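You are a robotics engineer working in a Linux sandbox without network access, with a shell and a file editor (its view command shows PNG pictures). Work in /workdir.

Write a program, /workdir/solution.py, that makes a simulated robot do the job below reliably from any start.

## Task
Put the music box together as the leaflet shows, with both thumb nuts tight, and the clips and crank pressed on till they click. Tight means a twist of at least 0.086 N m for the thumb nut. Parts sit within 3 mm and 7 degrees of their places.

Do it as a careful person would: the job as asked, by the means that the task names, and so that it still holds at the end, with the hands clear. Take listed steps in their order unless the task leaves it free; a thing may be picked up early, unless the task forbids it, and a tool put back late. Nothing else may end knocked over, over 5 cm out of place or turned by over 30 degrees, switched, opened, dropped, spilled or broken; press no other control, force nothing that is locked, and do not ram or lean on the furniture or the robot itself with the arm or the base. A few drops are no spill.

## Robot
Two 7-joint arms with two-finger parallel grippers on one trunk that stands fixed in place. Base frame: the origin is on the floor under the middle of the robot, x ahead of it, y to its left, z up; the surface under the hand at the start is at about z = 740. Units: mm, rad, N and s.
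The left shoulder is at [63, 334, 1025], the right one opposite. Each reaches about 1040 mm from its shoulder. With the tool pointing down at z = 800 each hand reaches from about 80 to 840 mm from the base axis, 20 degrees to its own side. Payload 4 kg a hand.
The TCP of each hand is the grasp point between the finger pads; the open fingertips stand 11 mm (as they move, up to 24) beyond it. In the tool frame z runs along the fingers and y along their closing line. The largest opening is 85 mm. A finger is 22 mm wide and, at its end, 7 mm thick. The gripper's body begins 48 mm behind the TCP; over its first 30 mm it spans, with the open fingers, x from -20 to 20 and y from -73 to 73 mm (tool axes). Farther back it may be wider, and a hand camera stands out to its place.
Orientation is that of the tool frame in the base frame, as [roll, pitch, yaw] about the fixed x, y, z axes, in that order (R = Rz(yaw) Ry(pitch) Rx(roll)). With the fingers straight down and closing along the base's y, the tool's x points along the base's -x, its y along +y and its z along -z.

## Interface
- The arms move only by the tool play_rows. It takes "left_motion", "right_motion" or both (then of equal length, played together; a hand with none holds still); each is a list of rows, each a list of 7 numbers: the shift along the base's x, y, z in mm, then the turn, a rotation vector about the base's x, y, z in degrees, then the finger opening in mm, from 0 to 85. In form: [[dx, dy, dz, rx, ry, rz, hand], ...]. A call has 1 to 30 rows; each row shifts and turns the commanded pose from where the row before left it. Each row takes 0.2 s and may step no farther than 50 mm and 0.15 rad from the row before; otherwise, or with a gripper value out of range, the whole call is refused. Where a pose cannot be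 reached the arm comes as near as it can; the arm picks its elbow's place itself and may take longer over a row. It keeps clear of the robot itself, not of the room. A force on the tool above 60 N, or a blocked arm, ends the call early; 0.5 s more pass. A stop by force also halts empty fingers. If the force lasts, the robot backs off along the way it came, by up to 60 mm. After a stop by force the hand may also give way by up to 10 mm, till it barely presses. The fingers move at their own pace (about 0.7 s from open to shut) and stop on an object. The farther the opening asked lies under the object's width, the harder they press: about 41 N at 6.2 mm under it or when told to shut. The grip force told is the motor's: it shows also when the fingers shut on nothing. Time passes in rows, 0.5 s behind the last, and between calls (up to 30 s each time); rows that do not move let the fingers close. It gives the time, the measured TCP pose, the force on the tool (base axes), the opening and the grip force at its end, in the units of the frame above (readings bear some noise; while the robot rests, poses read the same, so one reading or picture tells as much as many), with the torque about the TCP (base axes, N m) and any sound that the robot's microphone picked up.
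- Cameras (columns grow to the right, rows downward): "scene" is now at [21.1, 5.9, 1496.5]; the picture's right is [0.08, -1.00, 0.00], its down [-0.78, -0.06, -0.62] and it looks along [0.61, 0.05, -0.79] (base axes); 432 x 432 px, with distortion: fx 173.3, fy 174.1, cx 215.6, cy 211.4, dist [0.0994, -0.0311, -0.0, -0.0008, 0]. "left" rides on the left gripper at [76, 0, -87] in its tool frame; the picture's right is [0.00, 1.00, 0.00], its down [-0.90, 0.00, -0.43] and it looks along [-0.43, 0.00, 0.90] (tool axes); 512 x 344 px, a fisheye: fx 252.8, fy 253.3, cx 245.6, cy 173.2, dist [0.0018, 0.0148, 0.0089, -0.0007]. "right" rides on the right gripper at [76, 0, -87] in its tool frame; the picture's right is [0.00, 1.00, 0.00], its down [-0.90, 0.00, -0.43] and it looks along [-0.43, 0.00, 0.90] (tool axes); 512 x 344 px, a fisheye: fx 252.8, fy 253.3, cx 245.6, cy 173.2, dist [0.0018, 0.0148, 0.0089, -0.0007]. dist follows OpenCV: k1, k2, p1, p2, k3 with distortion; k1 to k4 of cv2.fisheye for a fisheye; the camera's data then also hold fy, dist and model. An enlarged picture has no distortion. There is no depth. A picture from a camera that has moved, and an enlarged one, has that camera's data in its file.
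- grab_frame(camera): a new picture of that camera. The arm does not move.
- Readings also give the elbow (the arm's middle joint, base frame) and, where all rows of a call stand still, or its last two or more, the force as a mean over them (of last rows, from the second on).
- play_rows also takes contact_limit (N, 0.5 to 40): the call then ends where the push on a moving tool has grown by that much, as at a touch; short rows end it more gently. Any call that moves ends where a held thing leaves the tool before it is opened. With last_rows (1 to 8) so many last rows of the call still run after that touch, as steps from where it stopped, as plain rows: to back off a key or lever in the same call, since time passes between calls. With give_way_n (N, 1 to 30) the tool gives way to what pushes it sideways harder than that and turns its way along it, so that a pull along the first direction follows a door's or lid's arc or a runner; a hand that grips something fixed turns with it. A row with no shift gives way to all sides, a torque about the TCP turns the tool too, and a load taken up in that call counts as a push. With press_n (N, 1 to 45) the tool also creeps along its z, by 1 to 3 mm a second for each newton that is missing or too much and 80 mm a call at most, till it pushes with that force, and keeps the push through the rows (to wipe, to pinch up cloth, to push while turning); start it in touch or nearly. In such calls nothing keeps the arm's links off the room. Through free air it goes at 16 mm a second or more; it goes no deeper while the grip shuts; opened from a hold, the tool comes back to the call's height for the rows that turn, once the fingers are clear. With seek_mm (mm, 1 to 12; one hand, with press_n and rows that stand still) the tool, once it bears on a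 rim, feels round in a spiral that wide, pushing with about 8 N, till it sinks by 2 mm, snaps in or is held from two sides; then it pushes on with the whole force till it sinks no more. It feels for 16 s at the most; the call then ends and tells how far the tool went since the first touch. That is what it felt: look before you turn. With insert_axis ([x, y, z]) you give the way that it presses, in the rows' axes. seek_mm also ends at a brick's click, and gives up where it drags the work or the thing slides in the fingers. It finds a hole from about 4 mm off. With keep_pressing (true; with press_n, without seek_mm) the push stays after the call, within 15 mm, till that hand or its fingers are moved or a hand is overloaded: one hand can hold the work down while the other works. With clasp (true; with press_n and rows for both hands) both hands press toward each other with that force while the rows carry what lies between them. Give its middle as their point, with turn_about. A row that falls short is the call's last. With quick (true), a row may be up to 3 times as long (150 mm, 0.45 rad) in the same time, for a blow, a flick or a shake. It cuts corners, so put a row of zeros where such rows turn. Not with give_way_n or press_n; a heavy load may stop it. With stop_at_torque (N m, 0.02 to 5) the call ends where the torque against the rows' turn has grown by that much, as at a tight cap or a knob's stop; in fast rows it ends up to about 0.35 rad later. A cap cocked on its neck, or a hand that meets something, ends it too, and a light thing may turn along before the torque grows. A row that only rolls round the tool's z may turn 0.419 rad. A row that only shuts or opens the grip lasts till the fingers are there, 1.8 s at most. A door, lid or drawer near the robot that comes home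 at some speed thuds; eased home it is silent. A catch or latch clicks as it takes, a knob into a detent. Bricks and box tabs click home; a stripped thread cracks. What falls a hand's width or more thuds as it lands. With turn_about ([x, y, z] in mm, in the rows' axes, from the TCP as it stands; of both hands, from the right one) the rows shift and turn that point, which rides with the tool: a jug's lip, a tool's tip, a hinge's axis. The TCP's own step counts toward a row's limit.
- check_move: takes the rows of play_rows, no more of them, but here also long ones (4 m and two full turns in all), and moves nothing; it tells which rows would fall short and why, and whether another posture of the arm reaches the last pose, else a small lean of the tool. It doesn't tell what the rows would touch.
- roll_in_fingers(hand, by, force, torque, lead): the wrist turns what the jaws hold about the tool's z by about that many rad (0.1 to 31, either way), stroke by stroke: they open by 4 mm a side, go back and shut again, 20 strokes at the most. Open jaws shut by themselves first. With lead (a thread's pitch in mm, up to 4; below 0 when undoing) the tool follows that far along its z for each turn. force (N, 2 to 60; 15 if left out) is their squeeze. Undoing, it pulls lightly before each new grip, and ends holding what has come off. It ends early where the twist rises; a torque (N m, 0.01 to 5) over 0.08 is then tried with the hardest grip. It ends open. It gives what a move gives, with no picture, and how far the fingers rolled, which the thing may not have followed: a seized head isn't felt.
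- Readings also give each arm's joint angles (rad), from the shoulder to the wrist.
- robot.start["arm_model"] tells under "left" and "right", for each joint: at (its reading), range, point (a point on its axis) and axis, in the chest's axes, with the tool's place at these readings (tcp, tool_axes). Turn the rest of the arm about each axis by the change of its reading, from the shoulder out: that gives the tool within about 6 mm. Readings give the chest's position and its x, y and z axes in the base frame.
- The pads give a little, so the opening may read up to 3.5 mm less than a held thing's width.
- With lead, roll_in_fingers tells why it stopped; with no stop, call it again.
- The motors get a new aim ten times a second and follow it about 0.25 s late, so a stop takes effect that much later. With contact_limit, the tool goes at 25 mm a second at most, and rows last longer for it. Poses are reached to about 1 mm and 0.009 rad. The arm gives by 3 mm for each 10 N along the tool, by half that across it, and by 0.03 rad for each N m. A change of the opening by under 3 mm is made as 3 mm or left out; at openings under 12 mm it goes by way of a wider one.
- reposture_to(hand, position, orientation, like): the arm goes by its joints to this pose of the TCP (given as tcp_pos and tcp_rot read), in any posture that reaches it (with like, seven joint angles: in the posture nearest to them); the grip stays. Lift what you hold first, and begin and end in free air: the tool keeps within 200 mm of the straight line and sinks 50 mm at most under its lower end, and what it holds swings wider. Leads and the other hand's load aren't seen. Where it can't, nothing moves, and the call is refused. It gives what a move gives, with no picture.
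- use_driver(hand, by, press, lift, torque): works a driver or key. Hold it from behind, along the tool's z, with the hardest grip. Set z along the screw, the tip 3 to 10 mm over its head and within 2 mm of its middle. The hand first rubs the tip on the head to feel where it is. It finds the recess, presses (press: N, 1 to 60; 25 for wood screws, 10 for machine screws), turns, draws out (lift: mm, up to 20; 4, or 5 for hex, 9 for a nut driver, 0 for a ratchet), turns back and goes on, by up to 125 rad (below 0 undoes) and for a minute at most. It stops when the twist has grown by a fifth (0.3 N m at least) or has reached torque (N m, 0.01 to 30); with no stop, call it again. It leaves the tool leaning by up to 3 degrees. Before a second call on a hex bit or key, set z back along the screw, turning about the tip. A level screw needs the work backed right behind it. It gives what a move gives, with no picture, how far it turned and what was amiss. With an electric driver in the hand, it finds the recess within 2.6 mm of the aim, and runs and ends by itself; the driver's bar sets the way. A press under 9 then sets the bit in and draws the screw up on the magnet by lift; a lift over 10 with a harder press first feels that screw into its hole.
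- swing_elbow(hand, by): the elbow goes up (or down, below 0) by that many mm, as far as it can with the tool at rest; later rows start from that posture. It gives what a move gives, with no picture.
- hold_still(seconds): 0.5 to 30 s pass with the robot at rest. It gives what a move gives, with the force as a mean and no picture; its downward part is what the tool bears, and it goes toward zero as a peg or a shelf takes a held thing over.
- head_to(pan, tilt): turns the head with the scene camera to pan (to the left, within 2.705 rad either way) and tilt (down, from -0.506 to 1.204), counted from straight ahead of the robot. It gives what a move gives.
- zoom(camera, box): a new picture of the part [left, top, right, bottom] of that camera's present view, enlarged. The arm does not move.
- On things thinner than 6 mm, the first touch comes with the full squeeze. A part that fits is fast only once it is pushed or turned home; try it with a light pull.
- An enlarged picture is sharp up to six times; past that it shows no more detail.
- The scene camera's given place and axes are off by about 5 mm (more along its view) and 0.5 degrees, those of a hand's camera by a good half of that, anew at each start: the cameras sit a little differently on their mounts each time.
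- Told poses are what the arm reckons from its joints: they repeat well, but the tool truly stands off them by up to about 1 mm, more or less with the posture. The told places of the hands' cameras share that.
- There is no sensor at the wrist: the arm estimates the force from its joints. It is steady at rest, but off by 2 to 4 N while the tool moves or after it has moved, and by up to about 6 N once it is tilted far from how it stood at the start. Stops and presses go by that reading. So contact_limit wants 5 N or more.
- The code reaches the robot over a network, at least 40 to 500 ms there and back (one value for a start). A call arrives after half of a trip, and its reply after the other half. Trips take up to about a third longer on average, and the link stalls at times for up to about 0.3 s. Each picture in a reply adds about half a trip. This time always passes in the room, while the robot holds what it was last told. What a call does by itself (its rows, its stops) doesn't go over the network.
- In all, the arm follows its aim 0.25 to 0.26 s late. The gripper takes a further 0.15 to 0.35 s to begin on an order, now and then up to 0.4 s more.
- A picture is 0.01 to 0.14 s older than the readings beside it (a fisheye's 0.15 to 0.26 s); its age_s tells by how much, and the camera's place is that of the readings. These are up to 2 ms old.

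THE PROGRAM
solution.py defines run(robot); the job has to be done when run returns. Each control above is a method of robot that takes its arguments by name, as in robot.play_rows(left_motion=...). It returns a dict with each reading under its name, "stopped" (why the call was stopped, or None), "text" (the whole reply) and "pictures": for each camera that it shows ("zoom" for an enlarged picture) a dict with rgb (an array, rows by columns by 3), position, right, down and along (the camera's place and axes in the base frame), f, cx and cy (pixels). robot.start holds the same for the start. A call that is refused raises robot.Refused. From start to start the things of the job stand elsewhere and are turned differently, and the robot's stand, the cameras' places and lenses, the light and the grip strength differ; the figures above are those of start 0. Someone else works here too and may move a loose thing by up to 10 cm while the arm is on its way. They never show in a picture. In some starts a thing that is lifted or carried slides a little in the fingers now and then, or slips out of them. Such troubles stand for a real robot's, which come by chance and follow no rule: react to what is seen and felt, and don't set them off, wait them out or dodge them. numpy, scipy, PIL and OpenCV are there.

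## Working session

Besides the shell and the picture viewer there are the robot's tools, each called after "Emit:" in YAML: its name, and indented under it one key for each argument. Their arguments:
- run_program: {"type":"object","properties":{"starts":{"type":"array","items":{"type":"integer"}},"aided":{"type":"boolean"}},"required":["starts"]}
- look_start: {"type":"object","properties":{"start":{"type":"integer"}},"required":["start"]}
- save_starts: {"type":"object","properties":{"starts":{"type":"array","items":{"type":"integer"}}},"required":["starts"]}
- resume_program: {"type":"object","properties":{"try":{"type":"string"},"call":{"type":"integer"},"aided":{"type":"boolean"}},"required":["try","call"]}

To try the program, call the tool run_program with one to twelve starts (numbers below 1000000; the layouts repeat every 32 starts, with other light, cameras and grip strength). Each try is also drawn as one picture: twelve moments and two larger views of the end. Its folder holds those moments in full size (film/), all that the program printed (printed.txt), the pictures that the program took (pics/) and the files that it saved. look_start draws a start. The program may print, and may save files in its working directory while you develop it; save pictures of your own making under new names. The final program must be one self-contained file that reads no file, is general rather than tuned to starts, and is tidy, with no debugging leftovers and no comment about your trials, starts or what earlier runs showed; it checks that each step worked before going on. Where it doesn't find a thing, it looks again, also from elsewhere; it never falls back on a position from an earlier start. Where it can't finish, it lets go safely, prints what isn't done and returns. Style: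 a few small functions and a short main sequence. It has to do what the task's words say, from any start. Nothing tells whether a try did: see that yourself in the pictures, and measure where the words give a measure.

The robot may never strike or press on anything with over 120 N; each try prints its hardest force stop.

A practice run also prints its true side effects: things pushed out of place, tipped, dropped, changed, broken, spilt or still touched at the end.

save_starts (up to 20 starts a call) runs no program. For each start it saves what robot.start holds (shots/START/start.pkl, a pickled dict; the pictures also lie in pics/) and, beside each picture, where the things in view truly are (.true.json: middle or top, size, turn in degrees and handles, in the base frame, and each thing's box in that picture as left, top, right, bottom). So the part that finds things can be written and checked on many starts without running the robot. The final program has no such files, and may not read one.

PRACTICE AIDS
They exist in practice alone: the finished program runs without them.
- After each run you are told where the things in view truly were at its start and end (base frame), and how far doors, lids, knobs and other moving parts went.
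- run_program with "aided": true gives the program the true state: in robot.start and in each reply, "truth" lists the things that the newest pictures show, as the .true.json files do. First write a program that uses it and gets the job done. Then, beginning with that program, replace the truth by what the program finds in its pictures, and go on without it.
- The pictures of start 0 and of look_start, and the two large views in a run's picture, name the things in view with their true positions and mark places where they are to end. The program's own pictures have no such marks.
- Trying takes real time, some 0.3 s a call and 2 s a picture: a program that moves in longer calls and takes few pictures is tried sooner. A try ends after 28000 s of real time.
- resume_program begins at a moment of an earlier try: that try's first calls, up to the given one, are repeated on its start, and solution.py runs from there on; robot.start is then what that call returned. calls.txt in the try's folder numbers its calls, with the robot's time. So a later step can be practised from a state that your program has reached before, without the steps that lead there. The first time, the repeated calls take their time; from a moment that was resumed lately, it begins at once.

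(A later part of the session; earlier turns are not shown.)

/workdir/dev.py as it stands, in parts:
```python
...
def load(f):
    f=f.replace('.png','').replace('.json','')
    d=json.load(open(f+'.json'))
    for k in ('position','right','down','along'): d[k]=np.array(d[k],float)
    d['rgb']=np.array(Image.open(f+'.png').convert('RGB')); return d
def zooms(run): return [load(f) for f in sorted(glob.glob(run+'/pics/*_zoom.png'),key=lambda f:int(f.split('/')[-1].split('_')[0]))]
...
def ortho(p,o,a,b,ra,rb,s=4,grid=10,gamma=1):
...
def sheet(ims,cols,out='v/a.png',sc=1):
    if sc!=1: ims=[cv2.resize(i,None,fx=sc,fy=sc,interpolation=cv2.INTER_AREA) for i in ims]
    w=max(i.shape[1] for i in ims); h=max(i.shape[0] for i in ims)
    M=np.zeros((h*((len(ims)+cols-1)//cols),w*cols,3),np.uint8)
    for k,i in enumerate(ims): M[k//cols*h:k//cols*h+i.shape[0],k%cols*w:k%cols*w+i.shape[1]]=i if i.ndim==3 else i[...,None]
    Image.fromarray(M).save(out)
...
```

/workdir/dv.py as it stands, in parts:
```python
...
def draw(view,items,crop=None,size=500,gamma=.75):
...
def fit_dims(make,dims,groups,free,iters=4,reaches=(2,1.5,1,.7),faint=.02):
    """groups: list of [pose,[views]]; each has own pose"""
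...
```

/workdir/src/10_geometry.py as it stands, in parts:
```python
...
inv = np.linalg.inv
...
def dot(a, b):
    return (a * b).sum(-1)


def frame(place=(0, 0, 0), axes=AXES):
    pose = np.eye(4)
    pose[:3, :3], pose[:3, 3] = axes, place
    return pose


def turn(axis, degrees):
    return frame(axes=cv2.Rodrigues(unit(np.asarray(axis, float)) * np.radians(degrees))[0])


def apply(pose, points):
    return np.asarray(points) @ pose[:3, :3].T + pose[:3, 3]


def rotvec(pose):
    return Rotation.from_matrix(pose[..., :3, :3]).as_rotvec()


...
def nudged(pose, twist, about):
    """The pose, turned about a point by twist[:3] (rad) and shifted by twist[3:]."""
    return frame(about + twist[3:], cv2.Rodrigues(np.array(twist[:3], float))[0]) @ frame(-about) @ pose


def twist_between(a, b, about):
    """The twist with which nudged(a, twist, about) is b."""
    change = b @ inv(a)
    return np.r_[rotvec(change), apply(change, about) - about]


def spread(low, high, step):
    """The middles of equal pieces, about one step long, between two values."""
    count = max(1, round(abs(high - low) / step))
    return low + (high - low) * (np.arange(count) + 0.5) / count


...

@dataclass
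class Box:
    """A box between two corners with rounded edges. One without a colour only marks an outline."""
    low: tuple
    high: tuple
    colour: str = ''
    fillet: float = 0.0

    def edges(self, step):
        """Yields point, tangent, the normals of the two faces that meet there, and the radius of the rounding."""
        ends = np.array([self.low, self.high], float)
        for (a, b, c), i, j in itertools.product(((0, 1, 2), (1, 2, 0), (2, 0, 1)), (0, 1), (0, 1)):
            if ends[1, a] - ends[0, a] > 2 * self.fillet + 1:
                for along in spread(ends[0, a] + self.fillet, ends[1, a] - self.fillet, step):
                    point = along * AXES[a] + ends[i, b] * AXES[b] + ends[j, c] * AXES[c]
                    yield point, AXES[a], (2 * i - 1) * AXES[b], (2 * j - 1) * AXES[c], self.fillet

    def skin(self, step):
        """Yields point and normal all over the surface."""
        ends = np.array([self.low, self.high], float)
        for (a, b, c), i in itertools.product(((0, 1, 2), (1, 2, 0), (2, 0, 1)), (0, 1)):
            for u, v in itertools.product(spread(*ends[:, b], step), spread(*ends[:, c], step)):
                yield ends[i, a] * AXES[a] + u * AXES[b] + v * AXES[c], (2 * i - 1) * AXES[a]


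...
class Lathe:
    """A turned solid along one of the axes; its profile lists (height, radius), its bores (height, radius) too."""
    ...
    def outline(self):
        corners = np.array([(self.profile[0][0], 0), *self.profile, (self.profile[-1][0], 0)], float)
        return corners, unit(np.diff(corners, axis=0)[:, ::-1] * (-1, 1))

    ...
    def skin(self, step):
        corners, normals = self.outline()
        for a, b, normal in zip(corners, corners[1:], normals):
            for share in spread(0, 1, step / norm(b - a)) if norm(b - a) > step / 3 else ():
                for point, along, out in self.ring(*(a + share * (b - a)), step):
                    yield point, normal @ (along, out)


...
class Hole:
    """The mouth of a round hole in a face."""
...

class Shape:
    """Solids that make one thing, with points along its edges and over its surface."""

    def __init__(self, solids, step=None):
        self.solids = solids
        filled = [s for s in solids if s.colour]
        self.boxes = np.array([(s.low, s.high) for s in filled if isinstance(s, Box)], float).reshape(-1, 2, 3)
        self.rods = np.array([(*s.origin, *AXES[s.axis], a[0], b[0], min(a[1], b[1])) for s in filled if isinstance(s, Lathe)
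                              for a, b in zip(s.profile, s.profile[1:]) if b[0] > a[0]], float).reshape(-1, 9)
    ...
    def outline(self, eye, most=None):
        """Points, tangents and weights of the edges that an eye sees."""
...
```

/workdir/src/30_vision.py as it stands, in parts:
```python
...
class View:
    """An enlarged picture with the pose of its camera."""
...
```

View /workdir/v/a.png

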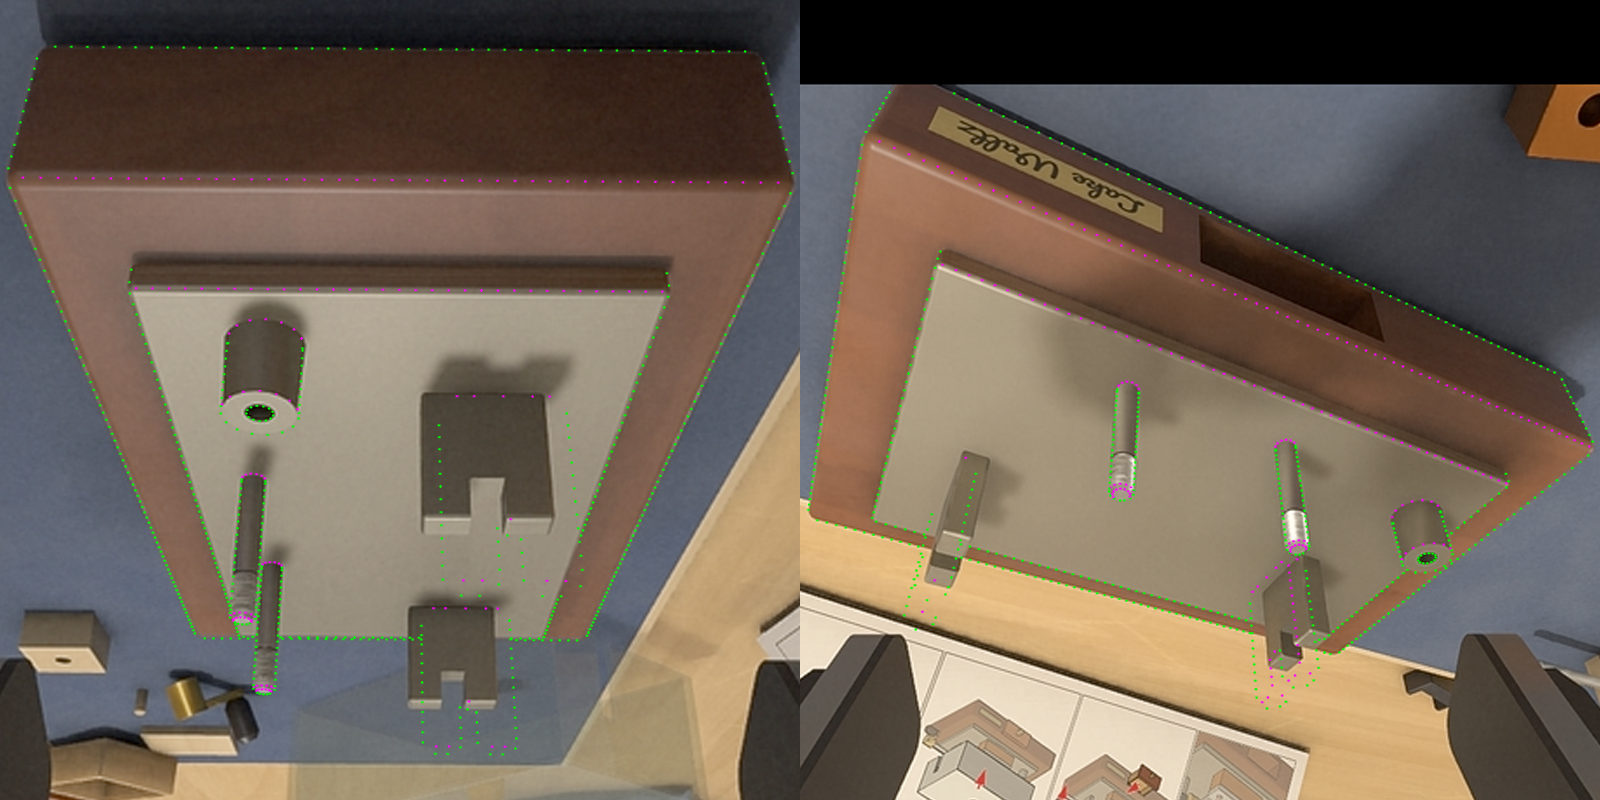

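```bash
cd /workdir; cat > m_case.py <<'E'
from dv import *
import pickle,inspect
def defaults(f): return {k:float(v.default) for k,v in inspect.signature(f).parameters.items()}
def make(L=105,W=68,H=36,f=2,pl=85,pw=50,ph=42,pf=.5,sx=-34,sy1=16,sy2=-32,sr=2.9,sh=79,bx=-26,by=69,br=8,br2=7,bh=59,bi=2.6,px=17,py1=51,py2=-67,pt=4,pW=12.5,pH=73,sw=3.3,sb=62,qf=.4,dw=25,dl=6,dh=28,l1=-35,l2=-88,l3=10,l4=24):
    s=[Box((-W,-L,0),(W,L,H),'wood',f),Box((-pw,-pl,H-2),(pw,pl,ph),'steel',pf),Panel((-W,-dw,dl),(-W,dw,dh),-X),Panel((-W-.3,l2,l3),(-W-.3,l1,l4),-X)]
    for y in (sy1,sy2): s.append(Lathe((sx,y,0),2,[(ph,sr),(sh-.8,sr),(sh,sr-.8)],'steel'))
    s+=[Lathe((bx,by,0),2,[(ph,br),(bh,br2)],'steel'),Hole((bx,by,bh),Z,bi)]
    for y in (py1,py2):
        s+=[Box((px-pW,y-pt,ph),(px-sw,y+pt,pH),'steel',qf),Box((px+sw,y-pt,ph),(px+pW,y+pt,pH),'steel',qf),Box((px-sw,y-pt,ph),(px+sw,y+pt,sb),'steel',qf)]
    return Shape(s,3)
if __name__=='__main__':
    Z4=zooms('keep/004_start0'); Z6=zooms('keep/006_start0')
    pics=Z4[7:11]+Z6[5:9]+Z6[18:20]
    T=frame((645,83,748))@turn(Z,5); sh=make()
    G=[]
    for p in pics:
        v=View(p); P,s=fit(sh,T,[v],(6,6,4,4,3,2,2,1.5,1)); G.append([P,[v]])
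    G[7][1]+= [View(p) for p in Z6[9:13]]
    d=defaults(make)
    d=fit_dims(make,d,G,[k for k in d if k not in('L','qf','pf')],9,(4,3,3,2,1.5,1,.7))
    sh=make(**d)
    for P,v in G: print(P[:3,3],np.degrees(rotvec(P)))
    sheet([draw(G[i][1][0],[(sh,G[i][0])],1.02,800) for i in (3,8)],2)
    from scipy.optimize import least_squares
    def res(x):
        C=[nudged(np.eye(4),x[:6],0*X),nudged(np.eye(4),x[6:12],0*X)]; K=frame(x[12:15])@turn(Z,x[15]); r=[]
        for i,(P,v) in enumerate(G):
            W=v[0].pose@C[i>=8]@inv(v[0].pose)@P; t=twist_between(K,W,K[:3,3]+50*Z); r+=list(t[:3]/.001)+list(t[3:]/.5)
        return np.r_[r,x[3:6]/3,x[9:12]/3]
    o=least_squares(res,np.r_[np.zeros(12),645,83,748,5]); x=o.x
    print(np.degrees(x[:3]),x[3:6],np.degrees(x[6:9]),x[9:12],x[12:]); print(o.fun[:-6].reshape(-1,6)*[.057,.057,.057,.5,.5,.5])
    pickle.dump([nudged(np.eye(4),x[:6],0*X),nudged(np.eye(4),x[6:12],0*X)],open('cal0.pkl','wb'))
E
python3 - <<'E'
s=open('/workdir/src/10_geometry.py').read()
s=s.replace('''class Shape:''','''@dataclass
class Panel:
    """A rectangle that shows on a face."""
    low: tuple
    high: tuple
    normal: np.ndarray
    colour: str = ''

    def edges(self, step):
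        for point, tangent, first, second, _ in Box(self.low, self.high, '').edges(step):
            if dot(first + second, self.normal) > 0:
                yield point, tangent, self.normal, self.normal, 0.0


class Shape:''')
s=s.replace('''"""A box between two corners with rounded edges. One without a colour only marks an outline."""
    low: tuple
    high: tuple
    colour: str = \'\'''','''"""A box between two corners, with rounded edges."""
    low: tuple
    high: tuple
    colour: str''')
s=s.replace("its profile lists (height, radius), its bores (height, radius) too.","its profile lists (height, radius).").replace("    bores: tuple = ()\n","")
s=s.replace('''            if radius == other and high - low > 2:
                for height, side in itertools.product(spread(low, high, step * 0.6), (1, -1)):
                    yield self.origin + height * AXES[self.axis], side * AXES[self.axis], 0 * X, 0 * X, radius''','''            if high - low > max(2, 4 * abs(radius - other)):
                for height, side in itertools.product(spread(low, high, step * 0.6), (1, -1)):
                    here = np.interp(height, (low, high), (radius, other))
                    yield self.origin + height * AXES[self.axis], side * AXES[self.axis], 0 * X, 0 * X, here''')
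open('/workdir/src/10_geometry.py','w').write(s)
E
time python3 m_case.py
```

```text
W=67.94(0.02) H=36.14(0.15) f=3.02(0.21) pl=84.88(0.04) pw=49.74(0.04) ph=42.76(0.09) sx=-34.14(0.05) sy1=16.04(0.05) sy2=-32.00(0.05) sr=2.86(0.02) sh=79.16(0.10) bx=-26.09(0.05) by=68.92(0.05) br=7.82(0.04) br2=6.97(0.04) bh=59.19(0.10) bi=2.55(0.04) px=17.86(0.05) py1=49.92(0.05) py2=-67.80(0.08) pt=3.79(0.03) pW=12.94(0.04) pH=73.28(0.11) sw=3.32(0.06) sb=62.29(0.25) dw=27.59(0.10) dl=5.52(0.18) dh=29.06(0.16) l1=-37.98(0.16) l2=-88.92(0.33) l3=11.74(0.17) l4=24.33(0.17) 
scores [0.81 0.77 0.79 0.83 0.77 0.83 0.81 0.75 0.79 0.78]
[645.69  82.68 747.99] [-0.04  0.4   4.44]
[645.21  83.27 747.09] [-0.05  0.13  4.34]
[646.88  83.46 747.16] [0.15 0.57 4.45]
[647.    79.6  748.66] [0.13 0.01 4.69]
[645.8   82.84 747.65] [-0.09  0.54  4.43]
[646.9   80.82 748.7 ] [0.22 0.13 4.45]
[645.77  80.27 748.51] [ 0.3  -0.29  4.45]
[645.72  80.39 748.52] [-0.18 -0.27  4.54]
[641.85  82.37 749.35] [-0.2   0.03  4.62]
[644.17  79.73 748.87] [-0.15  0.16  4.56]
[-0.34 -0.   -0.06] [-1.25 -0.5  -3.05] [-0.14 -0.06  0.05] [-1.43  2.22  0.57] [645.27  81.78 750.92   4.52]
[[-0.08  0.06 -0.03  0.15 -0.3   0.17]
 [-0.08 -0.2  -0.12 -0.25  0.31 -0.66]
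 [ 0.07  0.23 -0.04 -0.09  0.32 -1.37]
 [-0.21  0.03  0.2   0.31 -0.2   0.16]
 [-0.14  0.2  -0.04 -0.07 -0.11 -0.28]
 [-0.09  0.01 -0.02 -0.01 -0.61  0.68]
 [ 0.04 -0.08 -0.03 -0.3  -0.2   0.57]
 [-0.2   0.05  0.08  0.24  0.05  0.76]
 [-0.13 -0.1   0.03 -0.67  0.45  0.23]
 [-0.02  0.16 -0.03  0.68  0.3  -0.27]]
real	0m29.581s
user	0m35.969s
sys	0m0.312s
```

View /workdir/v/a.png

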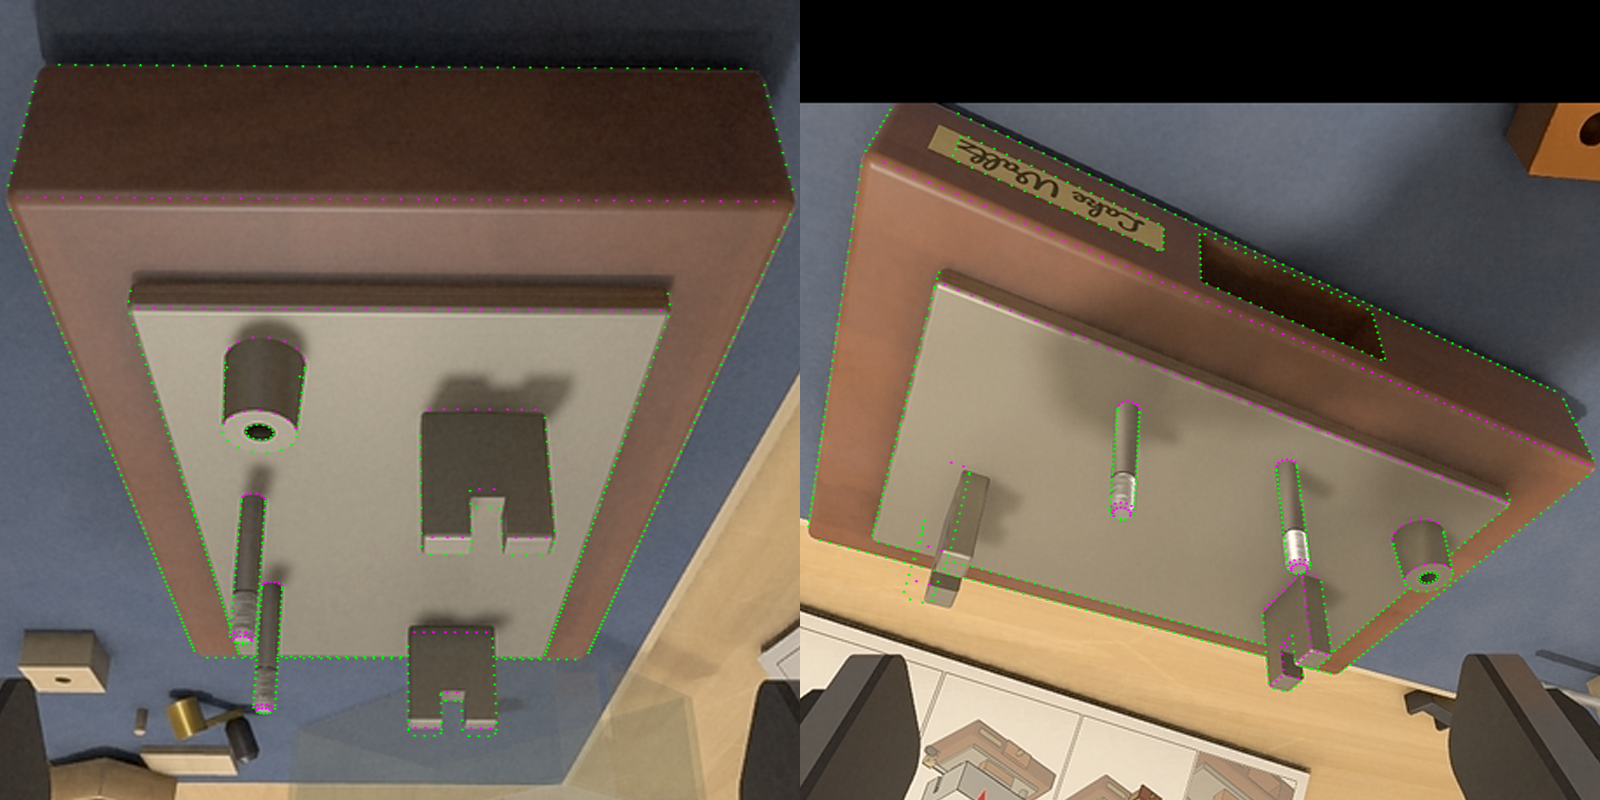

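```bash
cd /workdir; python3 - <<'E'
s=open('m_case.py').read()
s=s.replace("H=36,f=2,pl=85,pw=50,ph=42","B=3,H=39,f=2.5,pl=85,pw=50,ph=46").replace("sh=79","sh=82").replace("bh=59","bh=62").replace("px=17,py1=51,py2=-67","px=18,py1=50,py2=-61").replace("pW=12.5,pH=73,sw=3.3,sb=62","pW=13,pH=76,sw=3.3,sb=67").replace("dw=25,dl=6,dh=28,l1=-35,l2=-88,l3=10,l4=24","dw=27.5,dl=8,dh=32,l1=-38,l2=-94,l3=13,l4=27").replace("Box((-W,-L,0)","Box((-W,-L,B)").replace("('L','qf','pf')","('L','qf','pf','sh')").replace("x[9:12]/3]","x[9:12]/3]+0*x[14] if 0 else np.r_[r,x[3:6]/3,x[9:11]/3,(x[14]-748)*5]")
s=s.replace("sheet([draw(G[i][1][0],[(sh,G[i][0])],1.02,800) for i in (3,8)],2)","sheet([draw(G[i][1][0],[(sh,G[i][0])],1.02,600) for i in (2,8)]+[draw(G[7][1][j],[(sh,G[7][0])],None,600) for j in (2,)],3)")
open('m_case.py','w').write(s)
E
python3 m_case.py | grep -v "^\[6" | head -4
cat > m_parts.py <<'E'
from dv import *
from m_case import defaults
import pickle
CL,CR=pickle.load(open('cal0.pkl','rb'))
Z5=zooms('keep/005_start0'); Z6=zooms('keep/006_start0')
def cal(p,C):
    v=View(p,C); return {**p,'position':v.eye,'right':v.pose[:3,0],'down':v.pose[:3,1],'along':v.pose[:3,2]}
if __name__=='__main__':
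    ims=[]
    def top(i,C,c,yaw,ra,rb,s,g=5):
        R=turn(Z,yaw); ims.append(ortho(cal(Z5[i],C),c,R[:3,1],R[:3,0],ra,rb,s,g,.7))
    top(10,CL,(675,388,772),4.5,(-100,100),(-25,25),8)
    sheet(ims,1,'v/b.png'); ims=[]
    top(12,CL,(500,282,762),4.5,(-40,40),(-35,35),7)
    top(25,CR,(503,-315,775),43,(-40,40),(-48,48),6)
    top(31,CR,(715,-190,808),52,(-70,70),(-100,100),3,20)
    sheet(ims,3,'v/c.png')
E
python3 m_parts.py
```

```text
W=67.95(0.02) B=2.86(0.10) H=39.03(0.11) f=3.02(0.21) pl=84.87(0.04) pw=49.72(0.04) ph=45.66(0.07) sx=-34.14(0.04) sy1=16.04(0.05) sy2=-32.00(0.05) sr=2.86(0.02) bx=-26.10(0.05) by=68.94(0.05) br=7.82(0.04) br2=6.97(0.04) bh=62.04(0.08) bi=2.55(0.04) px=17.83(0.04) py1=49.96(0.05) py2=-62.06(0.05) pt=3.81(0.02) pW=12.83(0.03) pH=76.06(0.08) sw=3.32(0.04) sb=67.30(0.18) dw=27.60(0.10) dl=8.38(0.17) dh=31.91(0.14) l1=-37.98(0.16) l2=-94.36(0.17) l3=14.62(0.16) l4=27.20(0.15) 
scores [0.86 0.8  0.84 0.86 0.82 0.9  0.88 0.8  0.84 0.84]
[-0.35  0.   -0.05] [-1.27 -0.6  -3.07] [-0.17 -0.07  0.05] [-1.36  2.06  0.56] [645.25  81.76 748.     4.5 ]
[[-0.04  0.04 -0.02  0.13 -0.35  0.21]
```

View /workdir/v/a.png

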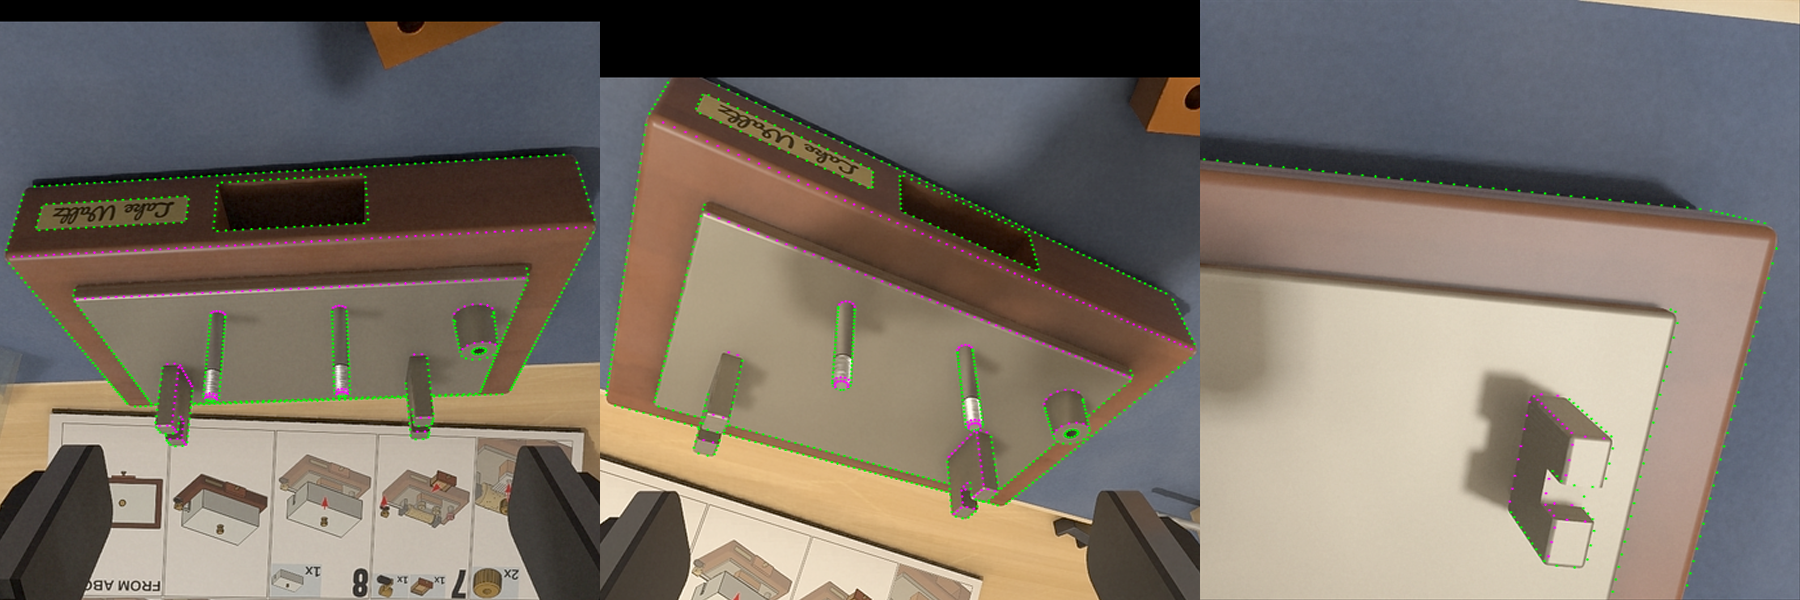

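View /workdir/v/b.png

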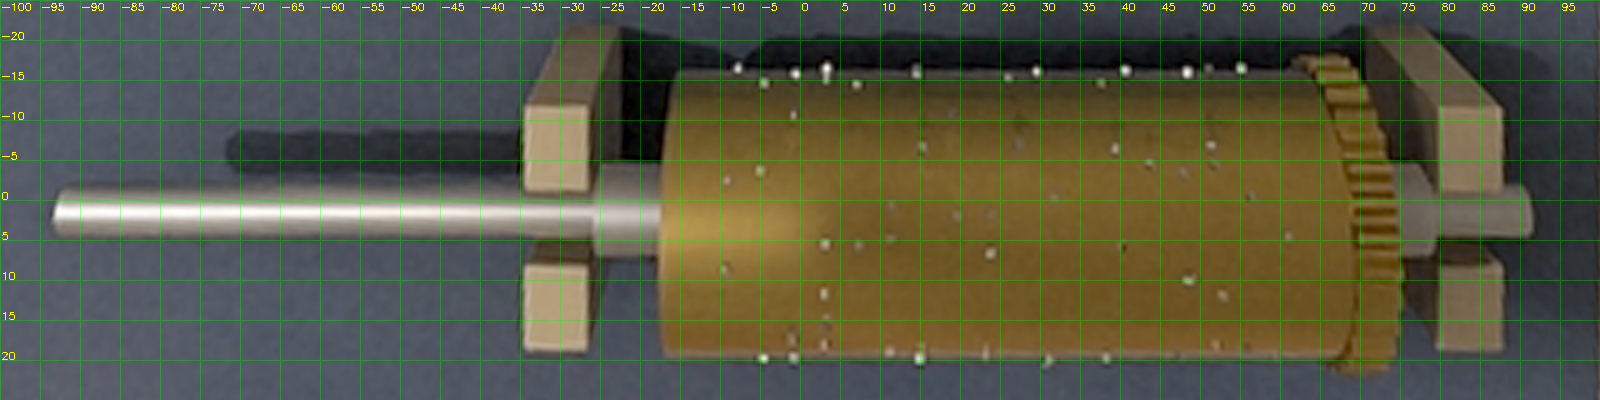

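View /workdir/v/c.png

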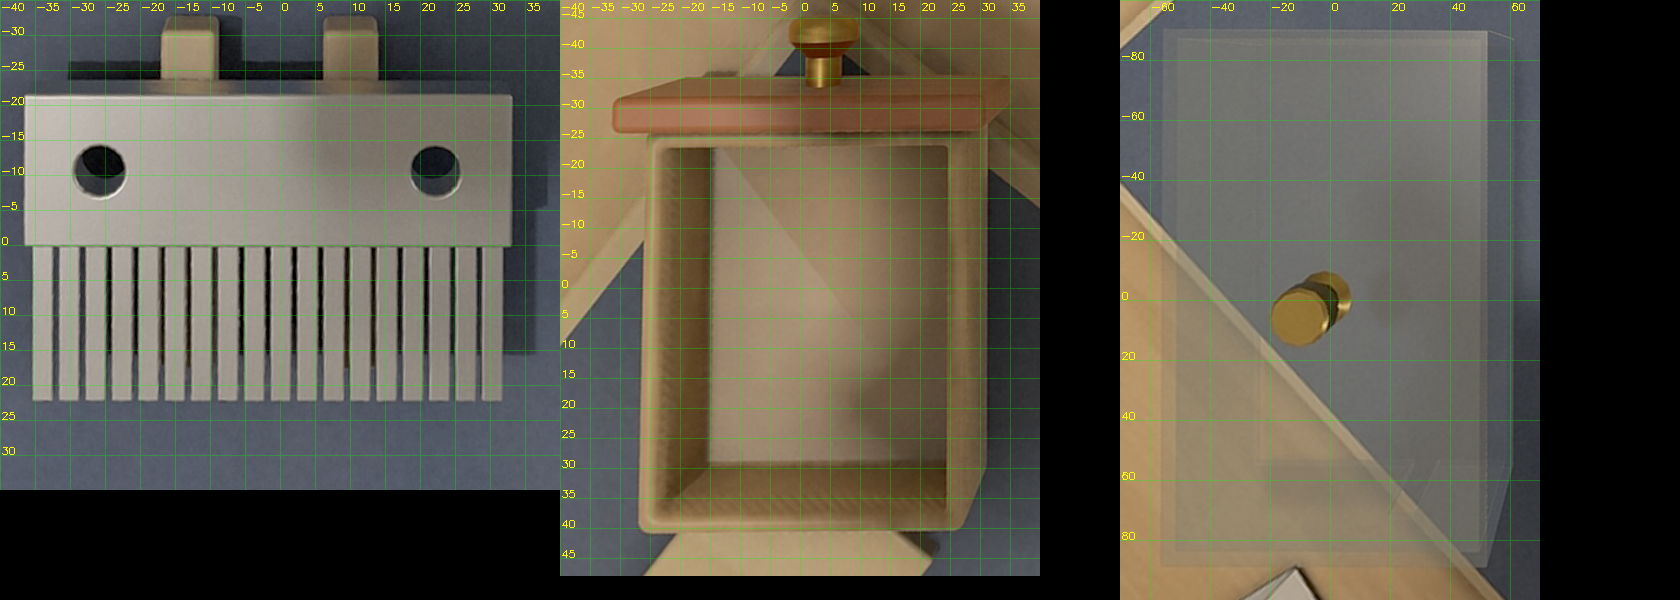

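```bash
cd /workdir; cat > m_parts2.py <<'E'
from m_parts import *
def cyl(a=-119,b=64,r=3,c=51.6,c2=51.6,cr=5.3,d0=-43,d1=40,dr=16,g1=45,gr=17):
    return Shape([Lathe((0,0,0),1,[(a,r),(b,r)],'s'),Lathe((0,0,0),1,[(-c,cr),(c2,cr)],'s'),Lathe((0,0,0),1,[(d0,dr),(d1,dr)],'b'),Lathe((0,0,0),1,[(d1,gr),(g1,gr)],'b')],2)
def block(w=11,L=35,h=20,hy=24,hr=3.6,f=.6): return Shape([Box((-w,-L,0),(w,L,h),'c',f)]+[Hole((0,y,h),Z,hr) for y in (-hy,hy)],1.5)
def comb(w=11,w2=11,L=35,h=6,hy=24,hr=3.6,f=.5,t=33,tw=33.3,t0=4,t1=6): return Shape([Box((-w,-L,0),(w2,L,h),'c',f),Box((w2,-tw,t0),(t,tw,t1),'c')]+[Hole((0,y,h),Z,hr) for y in (-hy,hy)],1.5)
def clip(L=17,w=6,h=17,i=13.4,b=10,f=.8): return Shape([Box((-L,-w,b),(L,w,h),'k',f),Box((-L,-w,0),(-i,w,b+f),'k',f),Box((i,-w,0),(L,w,b+f),'k',f)],1.2)
def nut(r=11,h=15,c=1.3,cz=1.3,hr=3.2): return Shape([Lathe((0,0,0),2,[(0,r-c),(cz,r),(h-cz,r),(h,r-c)],'b'),Hole((0,0,h),Z,hr)],1.2)
def fly(r=11,s=2.25,z0=23,z1=35,c=1,br=3,h=38): return Shape([Lathe((0,0,0),2,[(0,s-.6),(.6,s),(z0,s)],'b'),Lathe((0,0,0),2,[(z0,r-c),(z0+c,r),(z1-c,r),(z1,r-c)],'b'),Lathe((0,0,0),2,[(z1,br),(h,br)],'b')],1.2)
def drawer(L=66,w=27,h=22.5,t=2.5,p=5,pw=31,p0=-2.5,p1=25.5,kz=11.5,kr=6,ks=3,k0=-18,k1=-13,f=1):
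    return Shape([Box((0,-w,0),(L,w,t),'w',f),Box((0,-w,0),(L,-w+t,h),'w',f),Box((0,w-t,0),(L,w,h),'w',f),Box((L-t,-w,0),(L,w,h),'w',f),Box((-p,-pw,p0),(0,pw,p1),'c',f),Lathe((0,0,kz),0,[(k0,kr-1.5),(k0+1.5,kr),(k1-1,kr),(k1+1,ks),(-p,ks)],'b')],2)
def crank(r=8,h=17,a=25.5,aw=4.5,a0=12,a1=16,ae=29,hr=6.5,h0=19,h1=36,ht=39,c=2):
    return Shape([Lathe((0,0,0),2,[(0,r),(h,r)],'b'),Box((0,-aw,a0),(ae,aw,a1),'b',.6),Lathe((a,0,0),2,[(a1,hr-c),(h0,hr),(h1,hr),(ht,hr-c)],'k')],1.2)
def cover(w=54,L=89,h=62,t=3,kr=8,k0=73,k1=80,kt=82,ks=4.5,kb=8):
    return Shape([Box((-w,-L,0),(w,L,h),'g'),Lathe((0,0,0),2,[(h,kb),(h+2,ks),(k0-3,ks),(k0,kr),(k1,kr),(kt,kr-1.5)],'b')],2)
ims=[]
def go(make,idx,C,T,fixed,starts=None,faint=.02,show=(0,1)):
    V=[View(Z5[i],C) for i in idx]; sh=make()
    best=max((fit(sh,t,V,(5,5,4,4,3,3,2,2,1.5,1),faint=faint) for t in (starts or [T])),key=lambda r:r[1])
    G=[[best[0],V]]; d=defaults(make); print(make.__name__)
    d=fit_dims(make,d,G,[k for k in d if k not in fixed],7,(2.5,2,2,1.5,1,.7,.5),faint); sh=make(**d)
    print(apply(G[0][0],sh.middle),G[0][0][:3,2])
    for j in show: ims.append(draw(V[j],[(sh,G[0][0])],1.15,350))
go(cyl,(10,11),CL,frame((673.5,414,772))@turn(Z,4.5),('a',),show=(1,))
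go(block,(14,15),CL,frame((500,131,748))@turn(Z,25),('f',),show=(1,))
go(comb,(12,13),CL,frame((489,280,756))@turn(Z,4.5),('f','h'),show=(1,))
go(clip,(16,17),CL,None,('f',),[frame((499,396,754))@turn(Z,a)@turn(X,90)@frame((0,0,-8.5)) for a in (34,214)],show=(1,))
go(nut,(18,19),CL,frame((523,478,748)),(),show=(1,))
go(fly,(22,23,24),CR,frame((460,-65,748)),(),show=(1,))
go(drawer,(25,26,27),CR,frame((503,-315,764))@turn(Z,43)@frame((-24,0,-11.5)),('f',),show=(1,2))
go(crank,(28,29,30),CR,None,(),[frame((581,-188,763))@turn(Z,a)@turn(Y,30)@frame((-12,0,-19.5)) for a in (-35,145)],show=(0,1,2))
go(cover,(31,32,33),CR,frame((715,-190,748))@turn(Z,142),('t',),faint=.008,show=(0,1,2))
sheet(ims,5)
E
python3 m_parts2.py
```

```text
cyl
b=62.28(0.43) r=2.62(0.04) c=53.03(0.33) c2=51.12(0.44) cr=5.13(0.10) d0=-43.61(0.25) d1=41.02(0.37) dr=15.87(0.04) g1=45.06(0.39) gr=17.40(0.16) 
scores [0.64]
[675.21 387.36 773.62] [ 0.88  0.06 -0.47]
block
w=11.05(0.04) L=35.13(0.09) h=19.64(0.07) hy=24.00(0.07) hr=3.37(0.03) 
scores [0.92]
[500.42 130.21 757.97] [-0.01 -0.    1.  ]
comb
w=10.81(0.05) w2=10.61(0.06) L=34.78(0.09) hy=23.82(0.07) hr=3.43(0.02) t=33.17(0.12) tw=33.54(0.09) t0=4.00(2.00) t1=5.02(0.17) 
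scores [0.84]
[500.21 280.36 760.35] [-0.01  0.    1.  ]
clip
L=16.39(0.07) w=6.04(0.06) h=16.70(0.11) i=13.03(0.09) b=7.33(0.11) 
scores [0.88]
[497.69 395.99 756.14] [-0.57  0.82 -0.03]
nut
r=11.23(0.04) h=15.34(0.09) c=1.72(0.07) cz=2.15(0.07) hr=3.28(0.03) 
scores [0.91]
[524.12 478.41 756.18] [ 0.01 -0.    1.  ]
fly
r=11.02(0.02) s=2.15(0.02) z0=23.97(0.12) z1=35.80(0.12) c=0.62(0.06) br=2.96(0.05) h=39.26(0.15) 
scores [0.62]
[460.43 -65.89 766.99] [ 0.03 -0.    1.  ]
drawer
L=65.59(0.12) w=27.21(0.04) h=22.08(0.10) t=3.01(0.04) p=6.55(0.07) pw=30.38(0.07) p0=-1.11(0.15) p1=25.74(0.15) kz=12.38(0.14) kr=5.84(0.07) ks=3.04(0.07) k0=-18.35(0.14) k1=-13.24(0.15) 
scores [0.81]
[ 503.23 -315.67  763.21] [-0.05 -0.05  1.  ]
crank
r=7.97(0.03) h=17.27(0.08) a=26.14(0.09) aw=4.56(0.06) a0=12.62(0.11) a1=16.12(0.12) ae=30.28(0.12) hr=6.31(0.03) h0=19.33(0.21) h1=36.34(0.16) ht=39.20(0.14) c=2.50(0.10) 
scores [0.85]
[ 581.24 -187.24  761.79] [ 0.4  -0.29  0.87]
cover
w=53.94(0.06) L=89.05(0.09) h=61.32(0.14) kr=8.58(0.07) k0=72.75(0.32) k1=80.38(0.26) kt=81.79(0.20) ks=5.41(0.13) kb=8.49(0.22) 
scores [0.82]
[ 715.2  -191.46  788.68] [0. 0. 1.]
```

View /workdir/v/a.png

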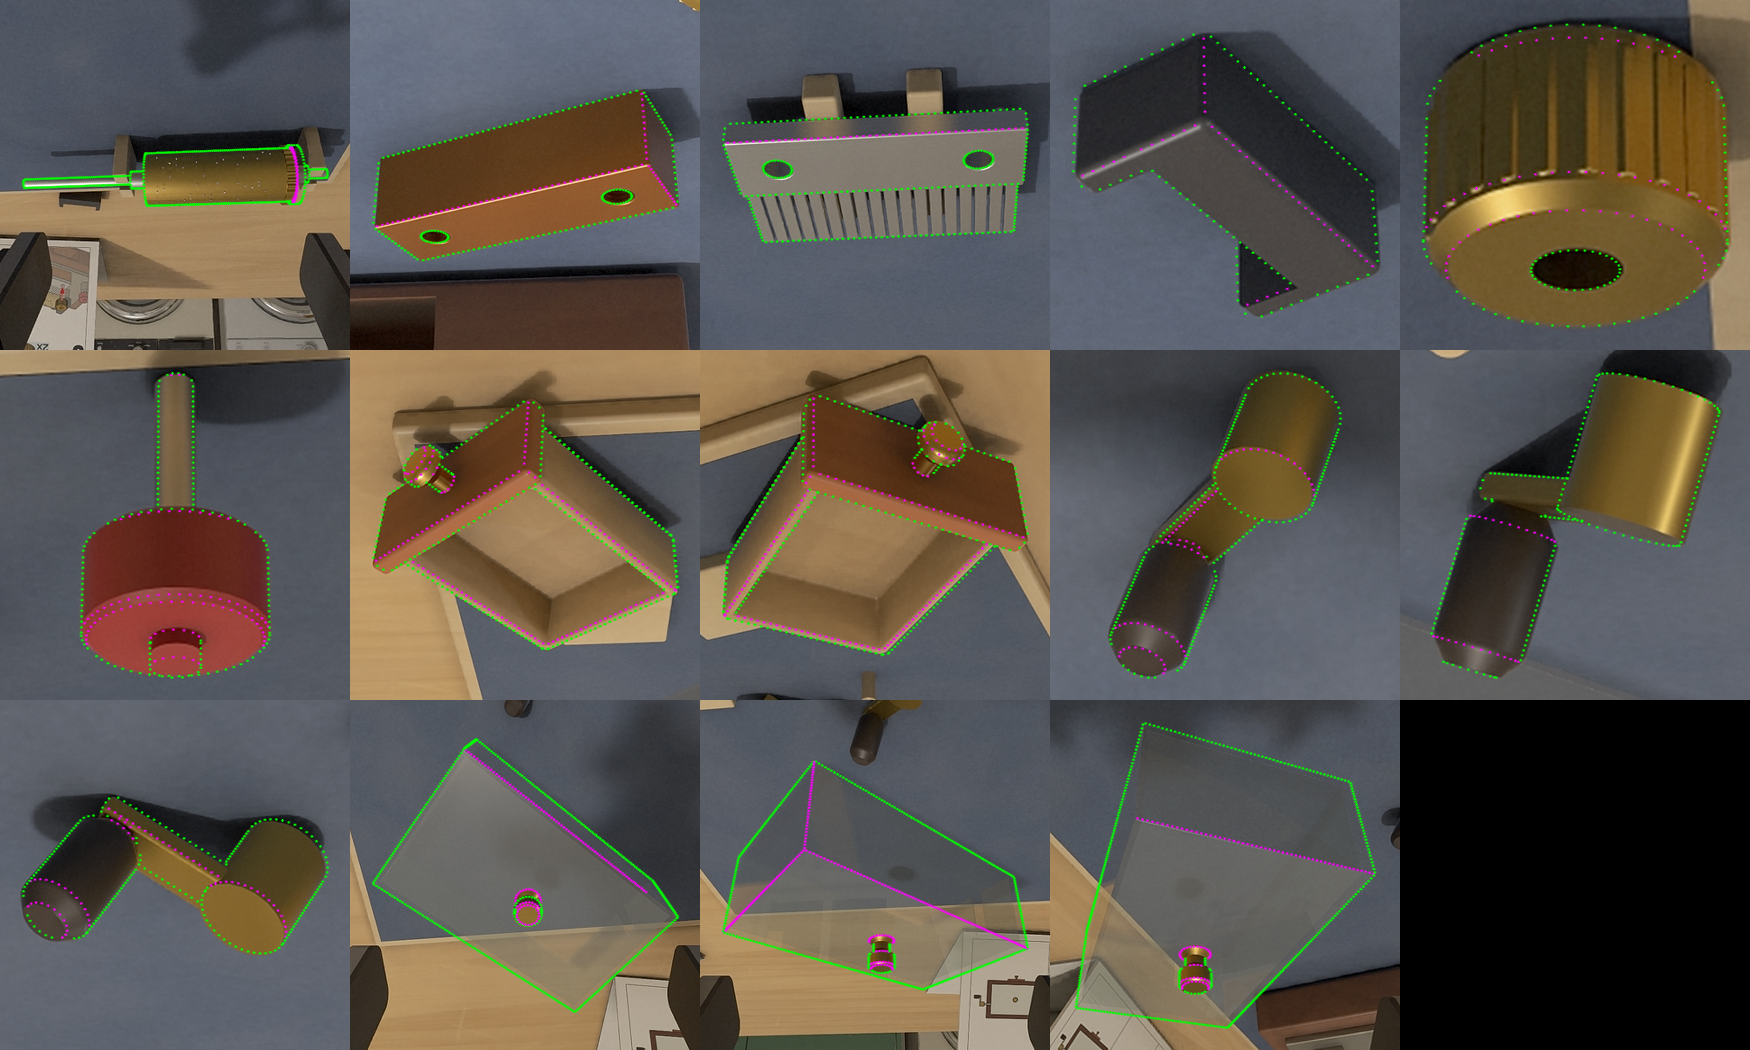

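```bash
cd /workdir; cat > m_fing.py <<'E'
from m_parts import *
import pickle
M=[]
for s in range(20):
    d=pickle.load(open(f'/workdir/shots/{s}/start.pkl','rb'))
    for h in ('left','right'):
        T=frame(d[h+'_tcp_pos'],Rotation.from_euler('xyz',d[h+'_tcp_rot']).as_matrix()); M.append(inv(T)@View(d['pictures'][h]).pose)
M=np.array(M); np.set_printoptions(precision=4); print(M.mean(0)[:3]); print(M.std(0)[:3]); np.set_printoptions(precision=2)
MOUNT=frame(M.mean(0)[:3,3],Rotation.from_matrix(M.mean(0)[:3,:3]).as_matrix())
def toolview(p,C):
    v=View(p); v.pose=MOUNT@C; return v
def fing(g=42.55,t=7.5,w=11,tip=11,ln=37.5,c=4,x0=0,y0=0):
    s=[]
    for k in (1,-1):
        lo,hi=sorted((k*g+y0,k*(g+t)+y0))
        s+=[Box((x0-w,lo,tip-ln),(x0+w,hi,tip-c),'k'),Box((x0-w+c,lo,tip-ln),(x0+w-c,hi,tip),'k')]
    return Shape(s,1)
Z4=zooms('keep/004_start0')
ims=[]
for p,C in ((Z6[0],CL),(Z4[5],CL),(Z6[19],CR)):
    v=toolview(p,C); sh=fing()
    one=Shape(sh.solids[2:],1); ims.append(draw(v,[(one,np.eye(4))],1.3,560,.5))
    P,s=fit(sh,np.eye(4),[v],(2,2,1,1,.5,.5),(.3,.3,.3,3,3,3)); print(P[:3,3],np.degrees(rotvec(P)),s)
sheet(ims,3)
E
python3 m_fing.py
```

```text
[[ -0.0001  -0.9026  -0.4304  76.0281]
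 [  1.      -0.      -0.0001   0.1597]
 [  0.0001  -0.4304   0.9026 -86.4747]]
[[0.0011 0.0005 0.001  0.279 ]
 [0.     0.001  0.001  0.1834]
 [0.001  0.001  0.0005 0.2907]]
[-0.07 -0.13  0.4 ] [-0.02  0.09  0.08] 0.4887733046653484
[-0.62 -0.32  0.75] [0.04 0.01 0.14] 0.5824616031358514
[ 0.69 -0.19 -0.09] [0.06 0.11 0.03] 0.4480638022867992
```

View /workdir/v/a.png

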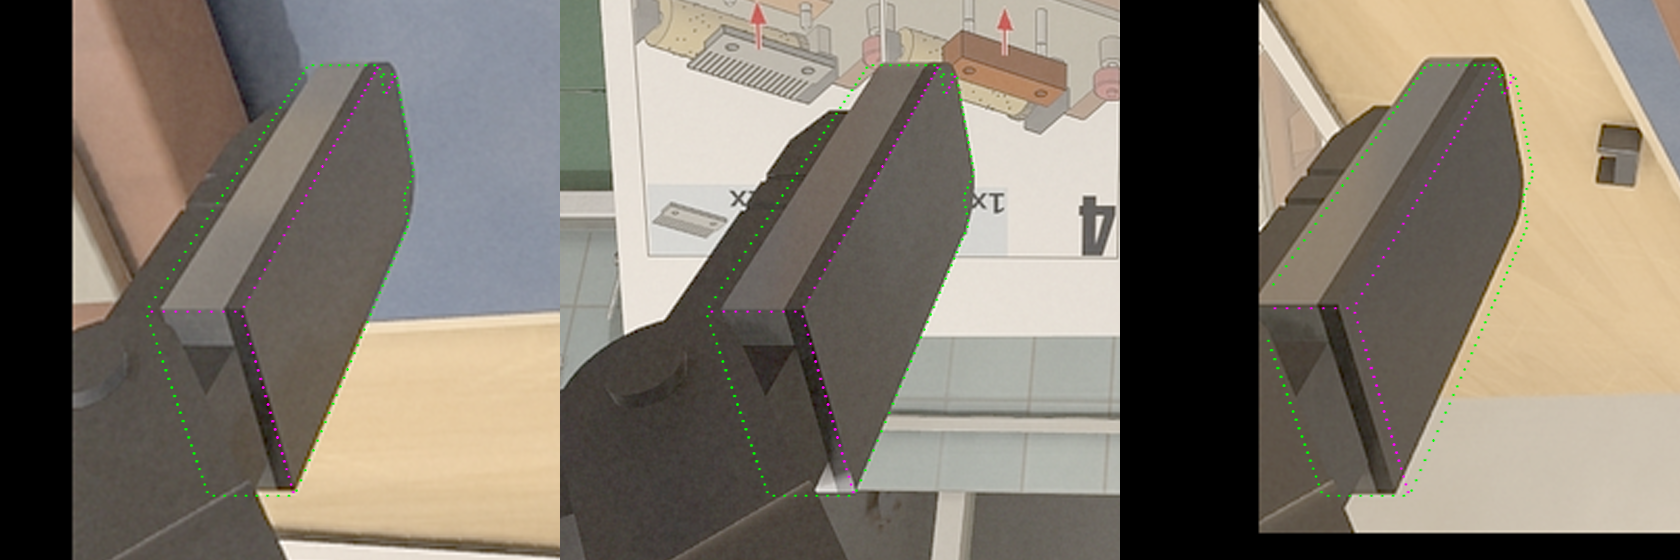

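```bash
cd /workdir
python3 - <<'E'
s=open('/workdir/src/10_geometry.py').read()
old=s[s.index("        ends = np.array([self.low, self.high], float)\n        for (a, b, c), i, j"):s.index("    def skin(self, step):\n        \"\"\"Yields")]
new='''        ends, fillet = np.array([self.low, self.high], float), self.fillet * np.ones(3)
        for (a, b, c), i, j in itertools.product(((0, 1, 2), (1, 2, 0), (2, 0, 1)), (0, 1), (0, 1)):
            low, high = ends[:, a] + max(fillet[b], fillet[c]) * np.array([1, -1])
            for along in spread(low, high, step) if high > low + 1 else ():
                point = along * AXES[a] + ends[i, b] * AXES[b] + ends[j, c] * AXES[c]
                yield point, AXES[a], (2 * i - 1) * AXES[b], (2 * j - 1) * AXES[c], fillet[a]

'''
s=s.replace(old,new).replace("with rounded edges.","with rounded edges (one radius, or one for each axis).").replace("fillet: float = 0.0","fillet: object = 0.0")
open('/workdir/src/10_geometry.py','w').write(s)
s=open('/workdir/m_fing.py').read()
s=s[:s.index('def fing(')]+'''def fing(g=42.55,t=6.6,w=11,tip=11,ln=37.5,c=4):
    s=[]
    for k in (1,-1):
        lo,hi=sorted((k*g,k*(g+t)))
        s+=[Box((-w,lo,tip-ln),(w,hi,tip-12),'k'),Box((-w,lo,tip-12-c),(w,hi,tip),'k',(0,c,0))]
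    return Shape(s,1)
Z4=zooms('keep/004_start0')
back=Shape([Box((-12,50,-60),(9,70,6),'k'),Box((-12,-70,-60),(9,-50,6),'k'),Box((-12,44,-60),(8,70,-27.5),'k'),Box((-12,-70,-60),(8,-44,-27.5),'k')])
G=[]
for p,C in [(Z6[i],CL) for i in (0,5,6,7,8)]+[(Z4[i],CL) for i in (2,7,9,10)]+[(Z6[i],CR) for i in (18,19)]+[(Z5[i],CR) for i in (31,32)]:
    v=toolview(p,C); v.screens=[(back,np.eye(4),0)]; G.append([np.eye(4),[v]])
d=fit_dims(fing,defaults(fing),[list(g) for g in (G[0],G[5])],['t','ln','c','w'],5,(1,1,.5,.4))
for g in G:
    P,s=fit(fing(**d),np.eye(4),g[1],(2,2,1,1,.5,.5),(.3,.3,.3,3,3,3)); print(P[:3,3],np.degrees(rotvec(P)),round(s,2))
'''
open('/workdir/m_fing.py','w').write(s)
E
python3 m_fing.py | tail -15
```

```text
t=6.60(0.05) ln=37.14(0.13) c=4.94(0.28) w=10.82(0.04) 
scores [0.91 0.88]
[-0.13 -0.13  0.1 ] [-0.06  0.04  0.07] 0.91
[-0.48 -0.11  0.54] [-0.03 -0.    0.09] 0.93
[-0.48 -0.13  0.54] [-0.06  0.04  0.06] 0.91
[-0.5  -0.11  0.59] [-0.05  0.05  0.08] 0.88
[-0.52 -0.1   0.58] [-0.03  0.02  0.1 ] 0.92
[-0.13 -0.22 -0.09] [-0.01 -0.07  0.07] 0.87
[-0.15 -0.15  0.11] [-0.06 -0.01  0.08] 0.92
[-0.19 -0.13  0.1 ] [-0.03  0.01  0.08] 0.96
[-0.23 -0.12  0.15] [-0.06  0.01  0.06] 0.92
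[ 1.37 -0.64 -1.11] [0.05 0.01 0.01] 0.96
[ 1.37 -0.64 -1.11] [ 0.07 -0.02 -0.  ] 0.96
[ 1.38 -0.62 -1.07] [0.05 0.05 0.02] 0.96
[ 1.37 -0.64 -1.08] [0.04 0.02 0.01] 0.95
```

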